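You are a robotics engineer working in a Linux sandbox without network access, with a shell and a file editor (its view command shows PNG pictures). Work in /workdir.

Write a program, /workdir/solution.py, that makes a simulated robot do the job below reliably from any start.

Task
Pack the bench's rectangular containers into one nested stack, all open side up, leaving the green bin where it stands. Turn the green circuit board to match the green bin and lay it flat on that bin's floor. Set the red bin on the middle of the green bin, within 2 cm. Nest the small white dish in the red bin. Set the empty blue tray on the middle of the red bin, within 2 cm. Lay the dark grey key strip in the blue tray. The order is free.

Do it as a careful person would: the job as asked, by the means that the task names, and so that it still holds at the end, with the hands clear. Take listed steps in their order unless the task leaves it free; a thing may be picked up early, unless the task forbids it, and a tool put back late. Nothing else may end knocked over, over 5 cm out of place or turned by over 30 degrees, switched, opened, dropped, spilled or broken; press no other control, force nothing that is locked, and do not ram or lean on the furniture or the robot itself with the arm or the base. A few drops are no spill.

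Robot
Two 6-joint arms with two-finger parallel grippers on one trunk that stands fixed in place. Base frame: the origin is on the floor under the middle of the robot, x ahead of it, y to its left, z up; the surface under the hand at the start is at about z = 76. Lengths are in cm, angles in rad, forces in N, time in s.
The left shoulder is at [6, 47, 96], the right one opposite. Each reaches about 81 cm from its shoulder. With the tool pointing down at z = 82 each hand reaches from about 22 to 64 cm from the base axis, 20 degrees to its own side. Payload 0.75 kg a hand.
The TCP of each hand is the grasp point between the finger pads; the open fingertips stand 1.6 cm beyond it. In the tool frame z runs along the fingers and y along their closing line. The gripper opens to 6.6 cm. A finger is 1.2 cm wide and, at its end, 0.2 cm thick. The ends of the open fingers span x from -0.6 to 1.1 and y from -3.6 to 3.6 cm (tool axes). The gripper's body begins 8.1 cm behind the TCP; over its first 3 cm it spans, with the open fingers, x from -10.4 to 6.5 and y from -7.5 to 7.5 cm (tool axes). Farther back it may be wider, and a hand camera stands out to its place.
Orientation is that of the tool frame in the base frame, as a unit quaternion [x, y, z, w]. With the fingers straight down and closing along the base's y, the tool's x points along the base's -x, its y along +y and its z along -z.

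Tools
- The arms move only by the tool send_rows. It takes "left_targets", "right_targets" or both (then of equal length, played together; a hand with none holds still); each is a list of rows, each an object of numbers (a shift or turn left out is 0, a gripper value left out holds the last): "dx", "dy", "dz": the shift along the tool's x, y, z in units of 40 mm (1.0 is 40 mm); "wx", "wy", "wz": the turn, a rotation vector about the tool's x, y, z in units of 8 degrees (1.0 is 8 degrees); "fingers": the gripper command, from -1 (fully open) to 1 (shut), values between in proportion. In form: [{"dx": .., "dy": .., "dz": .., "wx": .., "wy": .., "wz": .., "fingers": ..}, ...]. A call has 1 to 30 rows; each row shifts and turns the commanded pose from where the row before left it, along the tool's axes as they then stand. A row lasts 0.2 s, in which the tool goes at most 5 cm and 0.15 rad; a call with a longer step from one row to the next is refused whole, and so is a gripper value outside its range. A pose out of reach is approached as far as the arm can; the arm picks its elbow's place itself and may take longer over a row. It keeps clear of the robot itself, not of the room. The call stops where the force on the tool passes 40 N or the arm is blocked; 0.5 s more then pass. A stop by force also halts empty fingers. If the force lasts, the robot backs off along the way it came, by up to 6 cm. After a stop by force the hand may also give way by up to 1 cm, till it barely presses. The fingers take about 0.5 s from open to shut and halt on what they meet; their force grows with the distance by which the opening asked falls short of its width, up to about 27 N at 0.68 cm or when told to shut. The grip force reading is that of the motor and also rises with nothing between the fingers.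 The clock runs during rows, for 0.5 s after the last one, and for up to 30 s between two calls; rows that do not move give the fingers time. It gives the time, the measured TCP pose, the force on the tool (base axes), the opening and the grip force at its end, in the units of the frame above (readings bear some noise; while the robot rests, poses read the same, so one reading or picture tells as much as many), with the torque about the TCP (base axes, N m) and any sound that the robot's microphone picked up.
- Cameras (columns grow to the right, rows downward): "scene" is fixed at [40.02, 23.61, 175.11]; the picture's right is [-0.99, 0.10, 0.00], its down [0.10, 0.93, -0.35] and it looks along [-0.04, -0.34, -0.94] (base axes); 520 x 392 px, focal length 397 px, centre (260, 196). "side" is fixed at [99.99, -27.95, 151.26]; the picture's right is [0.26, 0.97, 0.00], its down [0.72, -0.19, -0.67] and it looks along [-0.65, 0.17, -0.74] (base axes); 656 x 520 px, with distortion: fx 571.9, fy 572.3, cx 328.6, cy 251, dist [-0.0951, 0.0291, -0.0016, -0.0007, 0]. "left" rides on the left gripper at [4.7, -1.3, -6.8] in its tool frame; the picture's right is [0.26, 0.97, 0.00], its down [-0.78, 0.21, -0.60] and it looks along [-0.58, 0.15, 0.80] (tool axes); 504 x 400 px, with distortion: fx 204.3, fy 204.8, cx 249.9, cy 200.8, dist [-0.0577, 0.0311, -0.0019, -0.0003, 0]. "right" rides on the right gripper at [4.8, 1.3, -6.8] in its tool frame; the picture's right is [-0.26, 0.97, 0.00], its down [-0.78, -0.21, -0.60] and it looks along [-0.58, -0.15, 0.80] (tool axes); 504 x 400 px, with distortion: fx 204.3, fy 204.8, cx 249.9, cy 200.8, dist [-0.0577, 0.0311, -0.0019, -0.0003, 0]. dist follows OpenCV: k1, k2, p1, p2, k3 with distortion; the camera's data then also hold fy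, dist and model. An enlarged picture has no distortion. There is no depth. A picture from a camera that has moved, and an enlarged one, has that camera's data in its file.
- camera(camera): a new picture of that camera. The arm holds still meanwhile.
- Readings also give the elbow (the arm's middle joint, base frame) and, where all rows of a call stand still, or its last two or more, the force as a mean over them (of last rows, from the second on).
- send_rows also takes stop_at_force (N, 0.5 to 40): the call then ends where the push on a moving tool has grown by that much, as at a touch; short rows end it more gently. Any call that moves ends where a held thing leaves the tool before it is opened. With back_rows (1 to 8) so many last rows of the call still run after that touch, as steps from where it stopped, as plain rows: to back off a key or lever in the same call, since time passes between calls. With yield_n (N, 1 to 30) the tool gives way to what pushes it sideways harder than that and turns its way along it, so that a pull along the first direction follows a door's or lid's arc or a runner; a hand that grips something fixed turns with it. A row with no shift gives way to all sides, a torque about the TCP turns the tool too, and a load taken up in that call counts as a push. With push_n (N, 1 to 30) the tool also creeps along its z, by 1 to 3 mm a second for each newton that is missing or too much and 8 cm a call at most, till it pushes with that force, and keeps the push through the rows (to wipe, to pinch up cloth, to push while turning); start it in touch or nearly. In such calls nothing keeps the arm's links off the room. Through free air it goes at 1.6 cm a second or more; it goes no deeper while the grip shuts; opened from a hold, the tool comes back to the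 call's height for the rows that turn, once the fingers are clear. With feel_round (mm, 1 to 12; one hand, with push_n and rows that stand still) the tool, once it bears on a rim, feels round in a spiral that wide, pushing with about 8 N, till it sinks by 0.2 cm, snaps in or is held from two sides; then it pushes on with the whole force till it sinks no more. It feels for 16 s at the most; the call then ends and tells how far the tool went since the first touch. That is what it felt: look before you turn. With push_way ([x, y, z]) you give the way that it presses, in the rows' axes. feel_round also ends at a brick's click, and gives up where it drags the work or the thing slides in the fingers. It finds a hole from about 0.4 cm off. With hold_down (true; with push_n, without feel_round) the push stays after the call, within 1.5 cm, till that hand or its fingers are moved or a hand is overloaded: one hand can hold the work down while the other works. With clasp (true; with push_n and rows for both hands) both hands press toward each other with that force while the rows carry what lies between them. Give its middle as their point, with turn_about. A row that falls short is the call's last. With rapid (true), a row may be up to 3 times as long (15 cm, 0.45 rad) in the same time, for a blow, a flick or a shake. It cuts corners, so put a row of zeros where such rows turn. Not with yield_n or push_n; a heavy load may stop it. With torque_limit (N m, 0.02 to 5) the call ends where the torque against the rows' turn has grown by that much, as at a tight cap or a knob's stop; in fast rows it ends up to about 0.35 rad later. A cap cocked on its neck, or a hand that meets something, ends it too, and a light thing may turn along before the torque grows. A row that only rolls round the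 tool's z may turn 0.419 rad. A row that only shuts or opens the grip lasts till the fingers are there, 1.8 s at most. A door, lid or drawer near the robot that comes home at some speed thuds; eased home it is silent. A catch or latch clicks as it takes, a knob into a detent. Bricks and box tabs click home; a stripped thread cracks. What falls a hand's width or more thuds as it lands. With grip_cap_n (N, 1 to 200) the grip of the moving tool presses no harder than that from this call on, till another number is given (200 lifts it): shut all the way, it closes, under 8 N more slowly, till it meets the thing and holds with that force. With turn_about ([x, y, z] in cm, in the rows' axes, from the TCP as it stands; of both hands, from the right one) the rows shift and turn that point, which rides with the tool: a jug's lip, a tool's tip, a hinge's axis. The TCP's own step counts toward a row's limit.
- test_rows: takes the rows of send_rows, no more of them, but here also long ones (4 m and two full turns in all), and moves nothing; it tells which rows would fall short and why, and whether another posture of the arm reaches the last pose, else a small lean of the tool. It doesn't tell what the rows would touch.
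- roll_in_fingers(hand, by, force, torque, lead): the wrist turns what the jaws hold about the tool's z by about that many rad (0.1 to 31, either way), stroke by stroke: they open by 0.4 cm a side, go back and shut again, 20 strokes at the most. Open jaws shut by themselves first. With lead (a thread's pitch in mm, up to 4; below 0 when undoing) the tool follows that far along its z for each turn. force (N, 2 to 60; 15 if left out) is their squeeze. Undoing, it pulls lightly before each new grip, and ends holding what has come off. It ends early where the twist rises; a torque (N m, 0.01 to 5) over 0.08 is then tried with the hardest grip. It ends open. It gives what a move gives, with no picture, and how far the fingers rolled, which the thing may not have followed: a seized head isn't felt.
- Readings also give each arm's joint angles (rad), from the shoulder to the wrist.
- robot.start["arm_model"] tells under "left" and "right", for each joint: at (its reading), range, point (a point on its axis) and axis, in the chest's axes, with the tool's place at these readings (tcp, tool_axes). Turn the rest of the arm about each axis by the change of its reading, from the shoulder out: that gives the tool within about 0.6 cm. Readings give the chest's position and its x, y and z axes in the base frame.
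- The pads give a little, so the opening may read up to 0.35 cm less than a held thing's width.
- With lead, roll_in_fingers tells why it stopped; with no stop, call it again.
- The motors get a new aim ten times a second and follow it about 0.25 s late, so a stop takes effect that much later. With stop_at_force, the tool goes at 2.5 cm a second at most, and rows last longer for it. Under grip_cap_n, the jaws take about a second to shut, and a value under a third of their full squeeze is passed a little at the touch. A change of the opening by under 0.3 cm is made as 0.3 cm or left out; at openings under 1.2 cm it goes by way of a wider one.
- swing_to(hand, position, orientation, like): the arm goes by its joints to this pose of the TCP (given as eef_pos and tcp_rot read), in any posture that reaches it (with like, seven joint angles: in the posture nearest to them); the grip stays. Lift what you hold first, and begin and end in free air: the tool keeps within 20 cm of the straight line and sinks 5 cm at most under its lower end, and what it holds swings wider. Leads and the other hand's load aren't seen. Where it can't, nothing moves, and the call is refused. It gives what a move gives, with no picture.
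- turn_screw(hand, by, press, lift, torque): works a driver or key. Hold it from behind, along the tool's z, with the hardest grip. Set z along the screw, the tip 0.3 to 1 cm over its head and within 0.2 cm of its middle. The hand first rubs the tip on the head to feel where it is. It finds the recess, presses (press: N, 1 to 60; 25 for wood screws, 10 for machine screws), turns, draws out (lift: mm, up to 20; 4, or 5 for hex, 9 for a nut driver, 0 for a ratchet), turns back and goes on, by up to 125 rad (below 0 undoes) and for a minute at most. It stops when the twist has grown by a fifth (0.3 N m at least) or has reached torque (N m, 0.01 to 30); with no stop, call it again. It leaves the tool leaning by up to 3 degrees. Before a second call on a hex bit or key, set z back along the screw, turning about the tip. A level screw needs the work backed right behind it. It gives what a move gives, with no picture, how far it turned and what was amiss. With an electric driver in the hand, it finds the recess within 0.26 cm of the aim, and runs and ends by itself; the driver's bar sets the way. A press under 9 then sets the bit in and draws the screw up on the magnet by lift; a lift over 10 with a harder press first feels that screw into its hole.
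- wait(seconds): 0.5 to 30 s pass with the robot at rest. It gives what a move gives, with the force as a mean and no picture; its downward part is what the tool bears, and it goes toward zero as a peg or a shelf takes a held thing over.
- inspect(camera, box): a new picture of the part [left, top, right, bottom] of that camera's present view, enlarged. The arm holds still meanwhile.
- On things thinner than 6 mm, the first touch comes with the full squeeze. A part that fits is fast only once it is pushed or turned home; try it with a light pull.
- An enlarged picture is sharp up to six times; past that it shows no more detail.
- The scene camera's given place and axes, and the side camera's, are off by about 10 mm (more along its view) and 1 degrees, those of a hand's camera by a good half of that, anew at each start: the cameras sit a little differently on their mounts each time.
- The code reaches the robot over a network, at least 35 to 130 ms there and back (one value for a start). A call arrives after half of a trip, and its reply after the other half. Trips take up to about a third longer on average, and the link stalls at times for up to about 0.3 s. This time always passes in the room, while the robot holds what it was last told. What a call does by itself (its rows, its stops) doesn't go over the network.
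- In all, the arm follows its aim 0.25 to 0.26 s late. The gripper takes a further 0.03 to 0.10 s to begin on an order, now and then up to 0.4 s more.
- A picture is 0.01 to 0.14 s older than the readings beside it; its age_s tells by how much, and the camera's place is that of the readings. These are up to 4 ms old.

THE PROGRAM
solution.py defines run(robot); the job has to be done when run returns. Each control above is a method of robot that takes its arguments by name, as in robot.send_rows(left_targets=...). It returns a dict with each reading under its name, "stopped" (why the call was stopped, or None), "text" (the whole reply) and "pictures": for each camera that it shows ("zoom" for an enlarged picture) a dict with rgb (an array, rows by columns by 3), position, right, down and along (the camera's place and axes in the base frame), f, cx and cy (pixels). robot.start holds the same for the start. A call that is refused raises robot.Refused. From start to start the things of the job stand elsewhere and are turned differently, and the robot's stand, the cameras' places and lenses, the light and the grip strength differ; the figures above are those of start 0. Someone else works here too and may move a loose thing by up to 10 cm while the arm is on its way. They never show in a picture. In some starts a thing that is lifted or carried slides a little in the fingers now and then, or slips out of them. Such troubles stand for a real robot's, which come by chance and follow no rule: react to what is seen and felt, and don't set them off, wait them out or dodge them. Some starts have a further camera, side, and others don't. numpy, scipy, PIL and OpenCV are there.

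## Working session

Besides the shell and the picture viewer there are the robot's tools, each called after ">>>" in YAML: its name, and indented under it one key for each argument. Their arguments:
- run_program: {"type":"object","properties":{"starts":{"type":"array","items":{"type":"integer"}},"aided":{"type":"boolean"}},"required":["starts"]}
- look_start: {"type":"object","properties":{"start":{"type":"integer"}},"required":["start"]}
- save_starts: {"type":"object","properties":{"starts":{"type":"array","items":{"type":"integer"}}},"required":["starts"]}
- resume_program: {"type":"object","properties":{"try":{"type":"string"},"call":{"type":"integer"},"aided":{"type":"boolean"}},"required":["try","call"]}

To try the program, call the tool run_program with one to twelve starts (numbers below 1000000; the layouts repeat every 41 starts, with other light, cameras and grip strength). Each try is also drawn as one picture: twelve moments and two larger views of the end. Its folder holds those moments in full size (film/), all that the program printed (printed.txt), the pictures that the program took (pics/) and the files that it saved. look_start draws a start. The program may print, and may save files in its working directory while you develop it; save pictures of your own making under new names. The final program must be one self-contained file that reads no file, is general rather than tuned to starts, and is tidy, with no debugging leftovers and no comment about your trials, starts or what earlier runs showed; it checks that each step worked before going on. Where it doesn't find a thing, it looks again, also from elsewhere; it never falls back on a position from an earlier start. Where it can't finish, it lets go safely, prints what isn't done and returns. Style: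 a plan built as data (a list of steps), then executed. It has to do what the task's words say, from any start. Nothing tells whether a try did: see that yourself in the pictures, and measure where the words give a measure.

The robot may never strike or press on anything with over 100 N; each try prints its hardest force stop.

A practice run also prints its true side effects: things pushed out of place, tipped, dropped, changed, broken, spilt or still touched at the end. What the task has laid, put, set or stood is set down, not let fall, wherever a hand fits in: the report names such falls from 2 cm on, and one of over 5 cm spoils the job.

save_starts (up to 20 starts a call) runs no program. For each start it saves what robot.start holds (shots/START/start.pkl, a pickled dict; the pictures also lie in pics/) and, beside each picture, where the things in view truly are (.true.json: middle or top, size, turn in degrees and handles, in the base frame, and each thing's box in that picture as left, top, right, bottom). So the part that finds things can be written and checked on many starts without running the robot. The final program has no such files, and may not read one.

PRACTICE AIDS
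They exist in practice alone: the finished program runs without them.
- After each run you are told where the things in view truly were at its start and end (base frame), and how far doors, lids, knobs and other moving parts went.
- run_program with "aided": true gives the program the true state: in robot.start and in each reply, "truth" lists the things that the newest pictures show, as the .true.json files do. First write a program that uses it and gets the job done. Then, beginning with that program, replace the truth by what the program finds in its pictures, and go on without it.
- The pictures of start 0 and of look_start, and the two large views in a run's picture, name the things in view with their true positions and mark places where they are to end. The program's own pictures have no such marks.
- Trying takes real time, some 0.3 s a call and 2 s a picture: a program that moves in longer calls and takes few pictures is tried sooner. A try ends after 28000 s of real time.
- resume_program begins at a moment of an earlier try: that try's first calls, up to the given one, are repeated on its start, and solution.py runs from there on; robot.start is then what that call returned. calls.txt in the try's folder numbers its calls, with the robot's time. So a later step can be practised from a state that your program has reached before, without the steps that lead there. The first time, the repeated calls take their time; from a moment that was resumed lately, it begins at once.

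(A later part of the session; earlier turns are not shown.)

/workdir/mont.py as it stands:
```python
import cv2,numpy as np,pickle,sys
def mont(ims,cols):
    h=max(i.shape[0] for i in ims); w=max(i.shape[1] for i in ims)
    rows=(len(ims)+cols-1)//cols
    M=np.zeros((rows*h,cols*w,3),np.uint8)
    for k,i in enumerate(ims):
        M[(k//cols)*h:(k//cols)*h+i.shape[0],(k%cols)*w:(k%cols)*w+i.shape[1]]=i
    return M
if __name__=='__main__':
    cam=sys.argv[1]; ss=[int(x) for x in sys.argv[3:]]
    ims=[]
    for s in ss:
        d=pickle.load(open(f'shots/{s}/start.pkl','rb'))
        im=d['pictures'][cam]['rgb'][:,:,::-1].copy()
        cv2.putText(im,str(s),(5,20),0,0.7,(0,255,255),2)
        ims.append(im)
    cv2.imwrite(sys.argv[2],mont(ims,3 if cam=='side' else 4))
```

```bash
cd /workdir/dev; cat t_rep3.py replay.py show.py t_tl.py dbg.py
```

```text
from replay import *
class Loose(Replay):
    def __getattr__(s,k):
        def call(**kw):
            j=s.i+1
            if j>=len(s.L): raise End('log over')
            if k=='send_rows' and s.L[j][0]!='send_rows': return [e for e in s.L[:j] if e[0]=='send_rows'][-1][2]
            while s.L[j][0]!=k: j+=1
            s.i=j; return s.L[j][2]
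        return call
os.makedirs('/tmp/replay',exist_ok=True); os.chdir('/tmp/replay')
R=Spy(Loose(sys.argv[1])); ab=prog.World.absorb
def absorb(w,view,name,m):
    cam=view.pose@inverse(m.pose)  # dummy
    if name in R.truth:
        T=R.truth[name]; 
        if abs(wrap(yaw_of(T)-yaw_of(m.pose)))>2: T=T@flat([0,0,0],np.pi)
        implied=T@inverse(m.pose)@view.pose   # camera pose implied by this fit and the truth
        d=offset(implied,view.read)
        sd=np.sqrt(np.diag(np.linalg.inv(m.information+1e-6*np.eye(6))))
    ab(w,view,name,m)
    if name in R.truth:
        e=offset(w.pose(name),T)
        print(R.n,view.camera[:1],name[:5],'s%.2f m%2.0f'%(m.support,m.surprise),'cam',d[:3],d[3:]/DEG,'sd',sd[:3],sd[3:]/DEG,'| est err',e[:3],e[3:]/DEG)
    else: print(R.n,'fingers s%.2f'%m.support, w.x[w.slot[name]][9:12], w.x[w.slot[name]][12:]/DEG)
    if view.camera!='scene' and name in SHAPES: print('        q',w.x[w.slot[view.camera]][:6]/DEG,w.x[w.slot[view.camera]][6:9],'scene',w.x[:3],w.x[3:6]/DEG)
prog.World.absorb=absorb
np.set_printoptions(precision=1,linewidth=250)
try: prog.run(R)
except (End,Trouble,IndexError) as e: print('END',e)
from spy import *
import glob
class End(BaseException): pass
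class Replay:
    class Refused(Exception): pass
    def __init__(s,run):
        s.dir=sorted(glob.glob(f'/workdir/runs/{run}*'))[0]; s.L=pickle.load(open(s.dir+'/log.pkl','rb')); s.start=s.L[0][2]; s.i=0
    def __getattr__(s,k):
        def call(**kw):
            s.i+=1
            if s.i>=len(s.L): raise End('log over')
            if s.L[s.i][0]!=k: raise End(f'diverged at {s.i}: {k} vs {s.L[s.i][0]}')
            return s.L[s.i][2]
        return call
def replay(run):
    os.makedirs('/tmp/replay',exist_ok=True); os.chdir('/tmp/replay')
    for f in glob.glob('*.jpg'): os.remove(f)
    R=Spy(Replay(run)); STATE['robot']=R
    try: prog.run(R)
    except (End,Trouble) as e: print('END',e)
if __name__=='__main__':
    install(); replay(sys.argv[1])
import sys,glob,cv2; sys.path.insert(0,'/workdir')
from mont import mont
d=sorted(glob.glob(f'/workdir/runs/{sys.argv[1]}*'))[0]; fs=sorted(glob.glob(d+'/v*.jpg'))
if len(sys.argv)>2: fs=[f for f in fs if int(f.split('/')[-1][1:4]) in map(int,sys.argv[2:])]
ims=[]
w=(756 if len(fs)<=4 else 504 if len(fs)<=9 else 378)
for f in fs:
    im=cv2.imread(f); im=cv2.resize(im,(w,int(im.shape[0]*w/im.shape[1])),interpolation=cv2.INTER_AREA); cv2.putText(im,f.split('/')[-1][1:-4],(5,18),0,.6,(0,255,255),2); ims.append(im)
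cv2.imwrite('/workdir/viz/t.png',mont(ims,min(len(ims),1512//w)))
from dbg import *
import glob
def timeline(run,names,lo=0,hi=999):
    d=sorted(glob.glob(f'/workdir/runs/{run}'))[0]; L=pickle.load(open(d+'/log.pkl','rb')); last={}
    for i,(k,kw,r) in enumerate(L):
        if not lo<=i<=hi: continue
        out=''
        for t in r.get('truth') or []:
            n=NAMES.get(t['name'])
            if n in names and 'centre' in t:
                v=(tuple(t['centre']),t['yaw'],t['tilt'])
                if last.get(n)!=v: out+=f' {n}:{v}'
                last[n]=v
        if k=='send_rows':
            s='left' if 'left_targets' in kw else 'right'
            print(i,k,s,len(kw[s+'_targets']),r['clock'],r[s+'_eef_pos'],r[s+'_width'],r[s+'_finger_force'],out,r['stopped'] or '')
        else: print(i,k,kw.get('camera'),out)
if __name__=='__main__':
    timeline(sys.argv[1],sys.argv[2].split(','),*map(int,sys.argv[3:]))
import sys; sys.path.insert(0,'/workdir/dev'); sys.path.insert(0,'/workdir')
import pickle, numpy as np, cv2, json
from prog import *
from mont import mont
np.set_printoptions(precision=2,suppress=True,linewidth=170)
NAMES={'red reject bin':'red bin','green tested bin':'green bin','key strip tray':'blue tray','screw dish':'white dish','circuit board':'circuit board','silicone key strip':'key strip'}
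def true_poses(things):
    out={}
    for t in things:
        if t['name'] in NAMES and 'centre' in t:
            n=NAMES[t['name']]; yaw=t['yaw']+(90 if t['size'][1]>t['size'][0] else 0)
            out[n]=flat(t['centre'][:2]+[t['foot_top_z'][0]],yaw*DEG)
    return out
def tool_read(r,side): return frame(Rotation.from_quat(r[side+'_tcp_rot']).as_matrix(),r[side+'_eef_pos'])
def canvas(view,k=2):
    im=np.clip(view.rgb[:,:,::-1],0,255).astype(np.uint8).copy()
    cs,_=cv2.findContours((view.covered>.5).astype(np.uint8),cv2.RETR_LIST,cv2.CHAIN_APPROX_NONE)
    im=cv2.resize(im,None,fx=k,fy=k,interpolation=cv2.INTER_CUBIC)
    cv2.drawContours(im,[(c*k).astype(np.int32) for c in cs],-1,(255,128,0),1)
    return im
def dot(im,u,col,k=2,r=1): cv2.circle(im,tuple(np.round((np.clip(u,-9999,9999)+.5)*k-.5).astype(int).tolist()),r,col,-1)
def draw(im,view,shape,M,col=(0,255,255),k=2):
    for P,*_ in shape.edges(apply(inverse(M),view.pose[:3,3])):
        if len(P):
            for u in view.pixels(apply(M,P)): dot(im,u,col,k)
def draw_match(im,view,shape,m,k=2):
    draw(im,view,shape,m.pose,k=k)
    if hasattr(m,'rows'):
        for u,w in zip(m.rows[:,3:5],m.weights):
            if w>.15: dot(im,u,(255,0,255),k)
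```

```bash
cd /workdir/dev; export OMP_NUM_THREADS=1 OPENBLAS_NUM_THREADS=1; python show.py 012_start9 13 15; ls ../runs/012_start9/pics | head -20; timeout 200 python t_rep3.py 012_start9 | head -40
```

```text
000_left.json
000_left.png
000_right.json
000_right.png
000_scene.json
000_scene.png
000_side.json
000_side.png
004_scene.json
004_scene.png
005_zoom.json
005_zoom.png
006_zoom.json
006_zoom.png
007_zoom.json
007_zoom.png
009_zoom.json
009_zoom.png
010_zoom.json
010_zoom.png
4 s green s0.50 m 1 cam [-0.4  2.8  1.2] [ 0.  -0.5  0.3] sd [0.1 0.2 0.4] [0.6 0.6 0.3] | est err [-1.1 -2.9 -0. ] [-0.   0.3 -0.4]
5 s red b s0.55 m 2 cam [1.1 1.3 1.5] [ 0.6 -0.   0.1] sd [0.  0.2 0.4] [0.6 0.5 0.3] | est err [-1.4 -2.6  0.1] [-0.4 -0.1 -0.2]
6 s blue  s0.57 m 0 cam [0.5 2.3 1.2] [ 0.2 -0.2  0.2] sd [0.1 0.2 0.5] [1.2 1.2 0.3] | est err [-1.3 -2.4 -0.1] [ 0.1  0.1 -0.4]
7 s white s0.78 m 0 cam [0.5 0.9 1.8] [ 0.8 -0.3  0.2] sd [0.1 0.7 1.4] [1.9 1.5 0.7] | est err [-1.4 -2.3  0.1] [-0.4  0.1 -0.3]
8 s key s s0.83 m 0 cam [1.2 1.1 1.5] [0.6 0.  0.3] sd [0.2 2.3 5.4] [ 9.1 10.8  1.9] | est err [-1.3 -2.2  0. ] [-0.3 -0.2 -0.5]
9 s circu s0.80 m 0 cam [0.4 1.6 1. ] [ 0.3 -0.2  0.6] sd [0.2 0.2 1.1] [2.6 2.1 0.2] | est err [-1.  -2.1  0.2] [ 0.   0.  -0.8]
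13 fingers s0.86 [ 0.2 -0.5 -0.6] [0.  0.  0.1]
13 l blue  s0.36 m 1 cam [-0.5  2.9  0.9] [ 0.1 -0.7  0.5] sd [0.  0.3 0.3] [1.2 0.6 0.4] | est err [-0.9 -2.6 -0.1] [ 0.2  0.3 -0.7]
        q [ 0.1 -0.3 -0.1  0.3  0.3  0.3] [-0.2  0.2  0.1] scene [ 0.1 -0.5  1.1] [ 0.3 -0.3 -0.4]
13 fingers s0.79 [ 0.2 -0.5 -0.6] [0.  0.  0.1]
13 l key s s0.68 m 5 cam [-0.7  2.5  1.7] [ 0.9 -1.4  0.8] sd [ 5.2 10.8 12.1] [10.9 48.5 22.3] | est err [-0.7 -2.2 -0.1] [-0.6 -0.3 -1. ]
        q [-0.3 -0.5 -0.4  1.5  0.2 -0.2] [-0.5  0.1  0.3] scene [ 0.3 -0.4  1.2] [ 0.4 -0.5 -0.7]
13 fingers s0.87 [ 0.2 -0.5 -0.6] [-0.1  0.1  0. ]
13 l blue  s0.35 m 0 cam [-0.6  2.8  1.2] [ 0.6 -0.9  0.5] sd [0.  0.3 0.3] [1.3 0.6 0.4] | est err [-1.1 -2.4 -0.1] [ 0.3  0.2 -0.6]
        q [-0.2 -0.6 -0.3  1.   0.7 -0.1] [-0.6  0.3  0.3] scene [-0.  -0.4  1.2] [ 0.3 -0.2 -0.3]
13 fingers s0.79 [ 0.2 -0.5 -0.6] [-0.1  0.1  0. ]
13 l red b s0.28 m 6 cam [-0.6  2.6  1.5] [ 2.1 -1.  -0.3] sd [0.3 3.2 1.3] [2.2 1.6 3.5] | est err [-1.1 -2.4  0.2] [-0.7  0.2  0.2]
        q [-0.9 -0.4 -0.4  2.3  1.4 -1.5] [-0.5  0.1  0.4] scene [-0.1 -0.1  1.1] [0.2 0.  0.3]
13 l key s s0.40 m 3 cam [-0.7  2.5  1.8] [ 1.9 -0.5  0.2] sd [ 8.3 22.6 24. ] [45.4 85.8 32.2] | est err [-1.1 -2.4 -0.2] [-0.5 -0.3 -0. ]
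        q [-1.2 -0.4 -0.5  2.7  1.5 -2.2] [-0.6  0.1  0.5] scene [ 0.  -0.1  1.2] [ 0.2 -0.   0.3]
plan the circuit board in the green bin 10.2 left [36.  -7.5 76. ] (1, 0) [ 0.3  0.  -1. ]
15 fingers s0.87 [ 0.2 -0.5 -0.6] [0.1 0.1 0.1]
15 l circu s0.69 m 0 cam [-0.7 -1.   0.7] [ 3.1 -0.4 -0.9] sd [0.1 0.  0.1] [1.  0.6 0.3] | est err [-0.8  0.1  1. ] [-1.2 -0.1  0.6]
        q [-1.2 -0.4 -0.4  2.8  1.5 -2.2] [-0.6  0.1  0.5] scene [ 0.  -0.1  1.2] [0.2 0.  0.3]
While putting the circuit board in the green bin: the circuit board lies elsewhere than planned for.
20 s green s0.61 m 0 cam [-0.2  2.6  1.1] [ 0.1 -0.4  0.4] sd [0.2 0.5 1.1] [2.  1.5 0.7] | est err [-0.9 -2.3 -0.2] [ 0.2  0.4 -0.1]
20 s red b s0.64 m 0 cam [0.4 0.9 1.5] [ 0.7 -0.3  0.2] sd [0.2 0.6 1.2] [2.2 1.4 0.7] | est err [-1.  -2.3  0.4] [-0.5  0.3  0.1]
20 s blue  s0.61 m 0 cam [0.4 3.8 0.8] [-0.4 -0.3  0.2] sd [0.2 0.5 1.4] [6.8 3.9 1.2] | est err [-1.1 -2.2 -0.2] [0.6 0.3 0.1]
20 s white s0.39 m 0 cam [1.  1.3 1.7] [ 0.6 -0.1  0.1] sd [0.2 3.1 5.8] [12.3  7.3  3.7] | est err [-1.1 -2.5  0.1] [-0.4  0.1  0.2]
20 s key s s0.85 m 0 cam [1.8 1.2 1.9] [0.6 0.3 0.3] sd [ 0.6  7.8 18.2] [31.3 36.4  6.4] | est err [-1.1 -2.4 -0.2] [-0.4 -0.3  0. ]
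21 s circu s0.80 m 0 cam [0.6 2.  0.9] [ 0.2 -0.1  0.6] sd [0.2 0.2 1.1] [2.6 2.1 0.3] | est err [-1.1 -2.1  0.2] [ 0.   0.1 -0.3]
plan the circuit board in the green bin 10.7 left [36.  -7.5 76. ] (1, 0) [ 0.3  0.  -1. ]
23 fingers s0.88 [ 0.2 -0.5 -0.6] [0.1 0.1 0.1]
23 l circu s0.67 m 3 cam [-0.7 -0.8  0.7] [ 2.4 -0.3 -1. ] sd [0.1 0.  0.1] [1.  0.6 0.2] | est err [-0.7  0.1  0.6] [-0.6 -0.2  0.7]
        q [-1.2 -0.2 -0.5  2.5  1.2 -2.1] [-0.6  0.1  0.4] scene [ 0.  -0.   1.1] [ 0.2 -0.   0.3]
While putting the circuit board in the green bin: the circuit board lies elsewhere than planned for.
28 s green s0.63 m 0 cam [-0.5  2.5  1.1] [ 0.1 -0.5  0.4] sd [0.2 0.5 1.1] [2.  1.5 0.7] | est err [-0.8 -2.4 -0.2] [ 0.1  0.4 -0.1]
28 s red b s0.65 m 0 cam [0.2 1.  1.5] [ 0.7 -0.3  0.2] sd [0.2 0.6 1.2] [2.1 1.4 0.7] | est err [-0.9 -2.4  0.3] [-0.5  0.3  0. ]
28 s blue  s0.63 m 0 cam [0.4 3.9 0.8] [-0.4 -0.3  0.2] sd [0.2 0.5 1.4] [7.4 4.  1.2] | est err [-1.  -2.3 -0.2] [0.6 0.2 0. ]
28 s white s0.40 m 0 cam [0.9 1.5 1.7] [ 0.6 -0.2  0.1] sd [0.2 3.1 5.7] [11.   7.1  3.7] | est err [-1.  -2.6  0. ] [-0.4  0.1  0.2]Traceback (most recent call last):
  File "/workdir/dev/t_rep3.py", line 29, in <module>
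    try: prog.run(R)
         ~~~~~~~~^^^
  File "/workdir/dev/prog.py", line 1412, in run
    job.do(PLAN)
    ~~~~~~^^^^^^
  File "/workdir/dev/prog.py", line 1401, in do
    idle = 0 if self.advance(plan) else idle + 1
                ~~~~~~~~~~~~^^^^^^
  File "/workdir/dev/prog.py", line 1391, in advance
    self.calibrate(move.side)
    ~~~~~~~~~~~~~~^^^^^^^^^^^
  File "/workdir/dev/prog.py", line 1235, in calibrate
    world.take_in(world.open_view(side, picture))
    ~~~~~~~~~~~~~^^^^^^^^^^^^^^^^^^^^^^^^^^^^^^^^
  File "/workdir/dev/prog.py", line 728, in take_in
    self.absorb(view, name, match)
    ~~~~~~~~~~~^^^^^^^^^^^^^^^^^^^
  File "/workdir/dev/t_rep3.py", line 24, in absorb
    print(R.n,view.camera[:1],name[:5],'s%.2f m%2.0f'%(m.support,m.surprise),'cam',d[:3],d[3:]/DEG,'sd',sd[:3],sd[3:]/DEG,'| est err',e[:3],e[3:]/DEG)
    ~~~~~^^^^^^^^^^^^^^^^^^^^^^^^^^^^^^^^^^^^^^^^^^^^^^^^^^^^^^^^^^^^^^^^^^^^^^^^^^^^^^^^^^^^^^^^^^^^^^^^^^^^^^^^^^^^^^^^^^^^^^^^^^^^^^^^^^^^^^^^^^^^^
BrokenPipeError: [Errno 32] Broken pipe
```

View /workdir/viz/t.png

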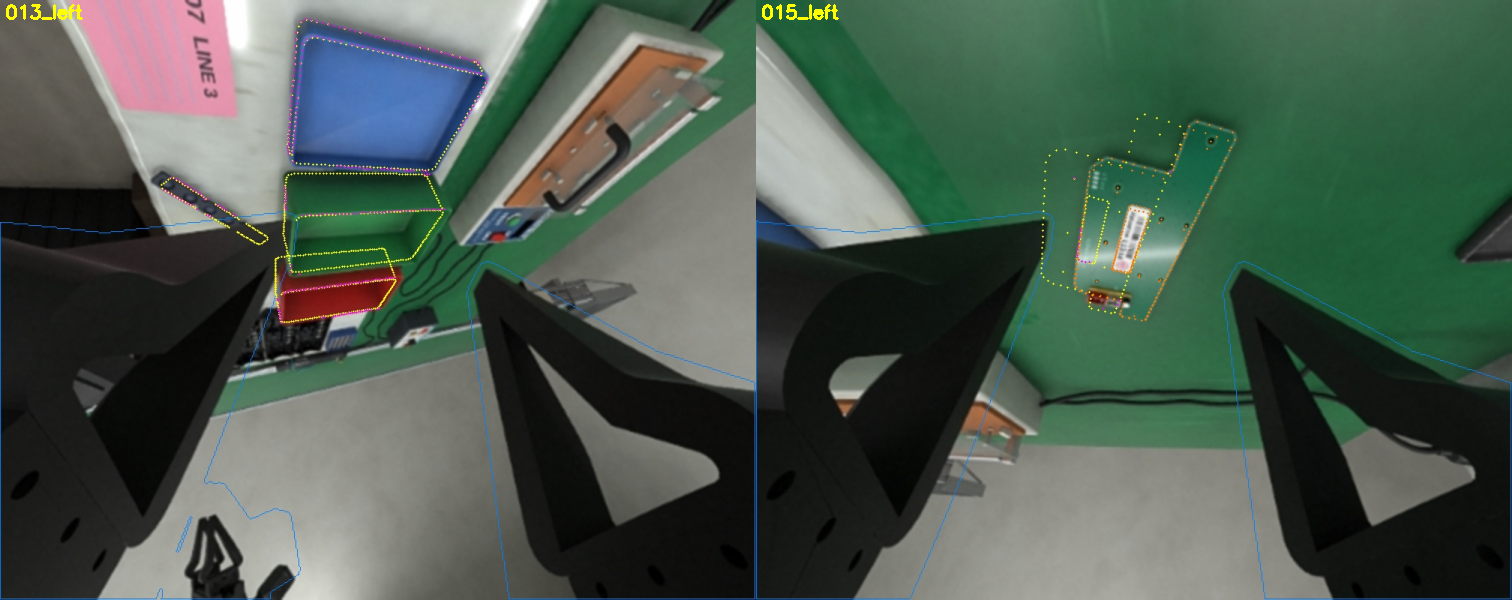

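```bash
cd /workdir; grep -n "^plan\|^While\|RELOC" runs/012_start22/debug.txt | cut -c1-150 | tail -32; echo; awk '/^plan the blue tray/{f=1} f' runs/012_start22/debug.txt | cut -c1-420 | head -60
```

```text
3:[4] scene: <green 1r 0s M1.29 s0.60 v1.0 @56.8,-12.0,76.0 t0, M0.73 s0.17 v1.0 @55.0,-12.2,75.7 t0> | RELOCATED green
5:[5] scene: <red 1r 0s M1.31 s0.64 v1.0 @58.3,-28.7,75.8 t1, M0.63 s0.11 v1.0 @58.5,-26.2,75.5 t1> | RELOCATED red
7:[6] scene: <blue 1r 0s M1.29 s0.55 v1.0 @55.3,4.9,75.6 t0, M0.57 s0.09 v1.0 @53.9,4.9,75.6 t0> | RELOCATED blue
9:[7] scene: <white 1r 0s M1.77 s0.87 v1.0 @41.2,-31.8,76.0 t0, M0.91 s0.17 v1.0 @40.9,-31.3,76.0 t0> | RELOCATED white
11:[8] scene: <key 1r 0s M1.51 s0.84 v1.0 @39.2,-14.1,76.0 t0, M0.99 s0.42 v1.0 @39.0,-15.4,76.0 t0> | RELOCATED key
13:[9] scene: <circu 1r 0s M1.79 s0.82 v1.0 @59.3,20.5,75.9 t1, M0.93 s0.27 v1.0 @59.6,20.9,75.5 t0> | RELOCATED circu
18:plan the circuit board in the green bin 16.1 left [42.   1.5 76. ] (0, 0) [ 0.    0.14 -0.99]
40:plan the circuit board in the green bin 6.2 right False (1, 0) [ 0.  0. -1.]
59:plan the white dish in the red bin 0.7 right False (6, 1) [-0. -0. -1.]
77:plan the key strip in the blue tray 7.1 right False (1, 0) [ 0.64  0.   -0.77]
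102:plan the red bin on the green bin 0.4 right False (0, 0) [ 0.28  0.   -0.96]
120:plan the white dish in the red bin 2.5 right False (7, 0) [ 0.    0.28 -0.96]
121:[152] right: white v1.0 s0.46 m3 d0.21 | <white 7r 1s M1.60 s0.69 v1.0 @57.5,-10.9,82.6 t0, M1.46 s0.68 v1.0 @57.6,-10.9,82.5 t1> | RELOCATED whit
138:plan the blue tray on the red bin 5.3 right False (8, 0) [ 0.    0.64 -0.77]
140:[182] right: blue v0.4 s0.50 m1 d0.08 | <blue 4r 1s M1.01 s0.71 v0.3 @55.1,4.3,76.1 t0, M0.28 s0.08 v0.7 @54.7,8.2,75.7 t1> | RELOCATED blue by [-
155:plan the key strip in the blue tray 2.2 right False (0, 0) [ 0.53  0.   -0.85]
157:[210] right: blue v0.4 s0.75 m2 d0.06 | key v0.9 s0.50 m0 d0.03 | <key 8r 1s M1.19 s0.67 v0.8 @57.2,-12.6,88.7 t1, M0.93 s0.49 v0.9 @60.3,-12.6,88
163:[218] right: blue v0.4 s0.32 m2 d0.13 | <blue 4r 1s M0.88 s0.64 v0.3 @59.3,-14.1,88.3 t0, M0.86 s0.56 v0.3 @60.6,-9.3,82.1 t1> | RELOCATED blue by
167:[222] scene: red v0.5 s0.34 m0 d0.01 | green v0.5 s0.29 m0 d0.01 | blue v0.5 s0.47 m43 d1.99 | <blue 4r 1s M0.62 s0.50 v0.4 @58.0,-13.8,84.5 t1, M
169:[224] right: red v0.5 s0.09 m1 d0.11 | blue v0.4 s0.13 m6 d2.08 | <blue 4r 1s M0.86 s0.63 v0.4 @55.9,-12.5,88.2 t0, M0.84 s0.60 v0.4 @58.2,-13.6,8
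182:[241] scene: blue v1.0 s0.13 m2 d0.06 | <blue 4r 1s M1.35 s0.68 v1.0 @57.2,-13.8,88.3 t1, M1.29 s0.65 v0.4 @58.1,-15.2,82.1 t1> | RELOCATED blue b

plan the blue tray on the red bin 5.3 right False (8, 0) [ 0.    0.64 -0.77]
[180] right: blue v0.4 s0.64 m1 d0.16 | key v0.7 s0.55 m6 d0.20
[182] right: blue v0.4 s0.50 m1 d0.08 | <blue 4r 1s M1.01 s0.71 v0.3 @55.1,4.3,76.1 t0, M0.28 s0.08 v0.7 @54.7,8.2,75.7 t1> | RELOCATED blue by [-0.16  0.1   0.    0.01  0.   -0.  ] | key v1.0 s0.44 m1 d0.49
   at [-0.06  0.01  0.03]
   gripped 0.22 [-0.13 -0.06 -0.07]
[188] right: blue v0.2 s0.27 m0 d0.10 | <blue 5r 1s M0.24 s0.10 v0.3 @55.5,0.1,76.1 t1, M0.23 s0.12 v0.3 @55.7,0.8,75.0 t15> | key v1.0 s0.44 m0 d0.17
[189] scene: blue v0.5 s0.66 m0 d0.12 | key v0.5 s0.59 m4 d0.46
   held [ 0.13  0.03  0.08 -0.03 -0.    0.02] 0.22 [False, True]
[191] right: blue v0.2 s0.47 m0 d0.11 | <blue 5r 1s M0.33 s0.23 v0.4 @56.7,-15.3,88.5 t30, M0.28 s0.16 v0.3 @55.9,-16.9,90.4 t5> | key v1.0 s0.55 m1 d0.24 | red v0.1 s0.87 m1 d0.16
[192] scene: red v0.4 s0.40 m0 d0.02 | <red 3r 1s M0.66 s0.54 v0.4 @56.9,-12.9,82.0 t0, M0.54 s0.41 v0.4 @56.1,-12.5,84.5 t0> | blue v0.4 s0.58 m1 d0.07 | green v0.3 s0.29 m0 d0.01 | key v0.5 s0.57 m3 d0.29
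   held [ 0.11  0.08  0.06 -0.02 -0.04  0.01] 0.22 [True, True]
[196] right: blue v0.2 s0.47 m0 d0.07 | <blue 5r 1s M0.30 s0.17 v0.4 @56.6,-16.1,88.4 t14, M0.28 s0.14 v0.4 @56.3,-16.6,89.4 t2> | red v0.1 s0.74 m0 d0.04 | key v1.0 s0.52 m1 d0.23
[197] scene: red v0.4 s0.42 m0 d0.01 | <red 3r 1s M0.64 s0.55 v0.3 @56.9,-12.9,82.0 t0, M0.44 s0.28 v0.3 @61.7,-17.8,76.0 t0> | blue v0.4 s0.56 m1 d0.08 | green v0.3 s0.33 m0 d0.01 | key v0.4 s0.60 m2 d0.26
   held [ 0.14  0.11  0.01 -0.02 -0.04  0.01] 0.22 [True, True]
   down 0.2 [-0.17 -0.14 -0.39]
[204] right: blue v0.4 s0.67 m1 d0.24 | key v0.7 s0.63 m0 d0.04
[206] scene: blue v1.0 s0.53 m4 d0.13 | red v0.7 s0.43 m0 d0.00 | green v0.4 s0.28 m0 d0.00 | key v1.0 s0.70 m0 d0.07
plan the key strip in the blue tray 2.2 right False (0, 0) [ 0.53  0.   -0.85]
[208] right: blue v0.6 s0.58 m2 d0.08 | key v0.7 s0.56 m0 d0.05
[210] right: blue v0.4 s0.75 m2 d0.06 | key v0.9 s0.50 m0 d0.03 | <key 8r 1s M1.19 s0.67 v0.8 @57.2,-12.6,88.7 t1, M0.93 s0.49 v0.9 @60.3,-12.6,88.7 t1> | RELOCATED key by [-0.18  0.04 -0.14  0.08 -0.01  0.  ]
   at [-0.    0.13 -0.21]
   gripped 1.5 [-0.01  0.16 -0.04]
[215] right: blue v0.2 s0.46 m1 d0.07 | key v0.5 s0.55 m0 d0.15
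[216] scene: green v0.3 s0.41 m0 d0.01 | red v0.3 s0.59 m0 d0.01 | blue v0.2 s0.05 m0 d0.01
   held [ 0.02  0.01  0.02 -0.01 -0.02 -0.  ] 1.5 [True, None]
[218] right: blue v0.4 s0.32 m2 d0.13 | <blue 4r 1s M0.88 s0.64 v0.3 @59.3,-14.1,88.3 t0, M0.86 s0.56 v0.3 @60.6,-9.3,82.1 t1> | RELOCATED blue by [ 1.94 -1.24 -0.04 -0.01 -0.01  0.  ] | key v0.5 s0.82 m0 d0.24
[219] scene: green v0.4 s0.35 m0 d0.01 | red v0.4 s0.34 m0 d0.01 | blue v0.2 s0.34 m0 d0.01 | <blue 4r 1s M0.18 s0.02 v0.4 @54.8,-12.6,76.0 t0, M0.17 s0.07 v0.6 @59.0,-10.6,84.5 t1>
   held [-0.19  0.01  0.14 -0.01 -0.01 -0.  ] 1.5 [True, None]
[221] right: blue v0.4 s0.49 m0 d0.03 | <blue 4r 1s M0.88 s0.63 v0.4 @57.6,-13.3,88.2 t1, M0.72 s0.48 v0.4 @59.6,-14.2,88.2 t0> | key v0.5 s0.86 m0 d0.03
[222] scene: red v0.5 s0.34 m0 d0.01 | green v0.5 s0.29 m0 d0.01 | blue v0.5 s0.47 m43 d1.99 | <blue 4r 1s M0.62 s0.50 v0.4 @58.0,-13.8,84.5 t1, M0.22 s0.01 v0.5 @55.1,-12.6,76.0 t0> | <blue 7r 2s M0.68 s0.62 v0.5 @57.8,-13.6,85.3 t3, M0.58 s0.52 v0.4 @58.1,-14.0,85.7 t18> | RELOCATED blue by [-1.53  0.5  -2.95  0.04  0.03 -0.  ]
   held [-0.19  0.    0.16 -0.01 -0.01 -0.  ] 1.5 [True, None]
[224] right: red v0.5 s0.09 m1 d0.11 | blue v0.4 s0.13 m6 d2.08 | <blue 4r 1s M0.86 s0.63 v0.4 @55.9,-12.5,88.2 t0, M0.84 s0.60 v0.4 @58.2,-13.6,88.2 t0> | RELOCATED blue by [-1.91  1.11  2.93 -0.04 -0.03  0.  ] | key v0.5 s0.83 m0 d0.03
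[225] scene: red v0.4 s0.37 m0 d0.01 | green v0.4 s0.38 m0 d0.01 | blue v0.3 s0.53 m1 d1.71
   held [-0.18 -0.    0.18 -0.   -0.   -0.  ] 1.5 [True, None]
[227] right: blue v0.4 s0.58 m0 d0.03 | key v0.5 s0.85 m0 d0.01
[228] scene: green v0.3 s0.39 m0 d0.01 | red v0.3 s0.43 m0 d0.01 | blue v0.1 s0.67 m0 d0.00
   held [-0.17 -0.01  0.19  0.   -0.   -0.  ] 1.5 [True, None]
[230] right: blue v0.3 s0.64 m0 d0.06 | key v0.5 s0.72 m0 d0.12
[231] scene: green v0.3 s0.36 m0 d0.01 | red v0.3 s0.51 m0 d0.01 | blue v0.2 s0.70 m0 d0.00
   held [-0.08  0.01  0.26  0.    0.02 -0.01] 1.5 [True, None]
   down 0.2 [-0.09  0.02 -0.09]
   down 0.45 [-0.12 -0.04 -0.34]
[238] right: blue v0.6 s0.47 m6 d0.21 | red v0.1 s0.49 m2 d0.13 | key v0.7 s0.59 m1 d0.36
[240] scene: blue v1.0 s0.15 m0 d0.02 | red v0.7 s0.47 m0 d0.00 | green v0.4 s0.29 m0 d0.00 | key v1.0 s0.51 m2 d0.17
[241] scene: blue v1.0 s0.13 m2 d0.06 | <blue 4r 1s M1.35 s0.68 v1.0 @57.2,-13.8,88.3 t1, M1.29 s0.65 v0.4 @58.1,-15.2,82.1 t1> | RELOCATED blue by [-0.15 -0.51  0.09 -0.01  0.01  0.  ] | red v0.7 s0.41 m0 d0.01 | green v0.5 s0.35 m0 d0.01 | key v1.0 s0.71 m1 d0.38
Done: the circuit board in the green bin
Done: the white dish in the red bin
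Done: the key strip in the blue tray
Done: the red bin on the green bin
Done: the blue tray on the red bin
```

```bash
cd /workdir; python dev/show.py 012_start22 188 189 218 219 222 224 240 241; cd dev; python t_tl.py 012_start22 "blue tray,key strip" 184 242 | grep "blue\|key"
```

```text
184 send_rows right 2 300.5 [46.53, 5.65, 79.75] 2.2 0.0  blue tray:((54.8, 3.5, 77.1), -92.0, 0) key strip:((54.9, 3.7, 76.8), -158.0, 0) 
187 send_rows right 3 304.2 [46.48, 5.92, 77.69] 0.22 21.2  blue tray:((55.0, 3.5, 77.1), -92.0, 0) key strip:((55.0, 3.7, 76.8), -158.0, 0) 
190 send_rows right 22 310.4 [50.05, -8.05, 92.1] 0.22 21.2  blue tray:((56.9, -13.5, 91.4), -115.0, 3) key strip:((57.0, -13.3, 91.2), 180.0, 3) 
193 send_rows right 2 313.8 [49.7, -8.6, 91.9] 0.22 21.0  blue tray:((56.5, -14.0, 91.2), -115.0, 0) key strip:((56.6, -13.8, 90.9), 180.0, 0) 
194 send_rows right 2 314.7 [49.99, -8.41, 92.0] 0.22 20.8  blue tray:((56.8, -13.8, 91.3), -115.0, 0) key strip:((56.9, -13.6, 91.0), 180.0, 0) 
195 send_rows right 3 315.9 [50.1, -8.14, 91.12] 0.22 21.3  blue tray:((56.9, -13.6, 90.5), -115.0, 1) key strip:((57.0, -13.4, 90.2), 179.0, 1) 
197 inspect scene  blue tray:((56.9, -13.6, 90.4), -115.0, 1) key strip:((57.0, -13.4, 90.1), 179.0, 1)
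198 send_rows right 2 319.0 [49.92, -8.42, 90.88] 0.22 21.2  blue tray:((56.8, -13.8, 90.2), -115.0, 0) key strip:((56.8, -13.6, 89.9), 180.0, 0) 
199 send_rows right 4 320.5 [50.07, -8.2, 89.82] 0.22 21.4  blue tray:((57.0, -13.6, 89.2), -115.0, 1) key strip:((57.1, -13.4, 88.9), 180.0, 1) 
201 send_rows right 3 322.8 [50.17, -8.08, 89.88] 1.32 0.1  blue tray:((57.0, -13.6, 89.1), -115.0, 0) key strip:((57.1, -13.4, 88.8), 180.0, 0) 
214 send_rows right 3 347.6 [56.53, -13.33, 90.48] 1.5 20.5  blue tray:((57.0, -14.0, 89.1), -115.0, 0) key strip:((57.1, -13.7, 88.8), 180.0, 0) 
217 send_rows right 5 349.5 [56.6, -13.57, 94.99] 1.5 21.1  key strip:((57.1, -13.8, 93.3), 179.0, 2) 
220 send_rows right 4 353.6 [58.43, -14.74, 95.0] 1.5 21.4  key strip:((59.0, -15.0, 93.3), 179.0, 1) 
222 inspect scene  key strip:((59.0, -15.0, 93.4), 179.0, 1)
223 send_rows right 5 359.8 [57.05, -14.17, 95.08] 1.5 20.7  key strip:((57.5, -14.5, 93.3), 167.0, 3) 
226 send_rows right 3 362.8 [56.64, -13.64, 95.16] 1.5 21.1  key strip:((57.1, -14.0, 93.4), 167.0, 0) 
229 send_rows right 5 364.6 [56.44, -13.61, 92.03] 1.5 21.1  key strip:((56.9, -14.0, 90.2), 167.0, 1) 
232 send_rows right 5 366.6 [56.6, -13.65, 90.65] 1.5 21.2  key strip:((57.1, -14.1, 88.8), 167.0, 1) 
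234 send_rows right 2 368.5 [56.65, -13.63, 90.63] 1.5 21.1  key strip:((57.2, -14.1, 88.8), 167.0, 1) 
235 send_rows right 3 369.8 [56.68, -13.61, 90.65] 2.4 0.0  blue tray:((57.0, -14.4, 89.1), -114.0, 0) key strip:((57.1, -14.5, 88.8), 167.0, 0) 
236 send_rows right 8 372.0 [56.42, -13.91, 98.33] 2.4 0.0  blue tray:((56.9, -14.5, 89.1), -114.0, 0) key strip:((57.0, -14.5, 88.8), 167.0, 0) 
```

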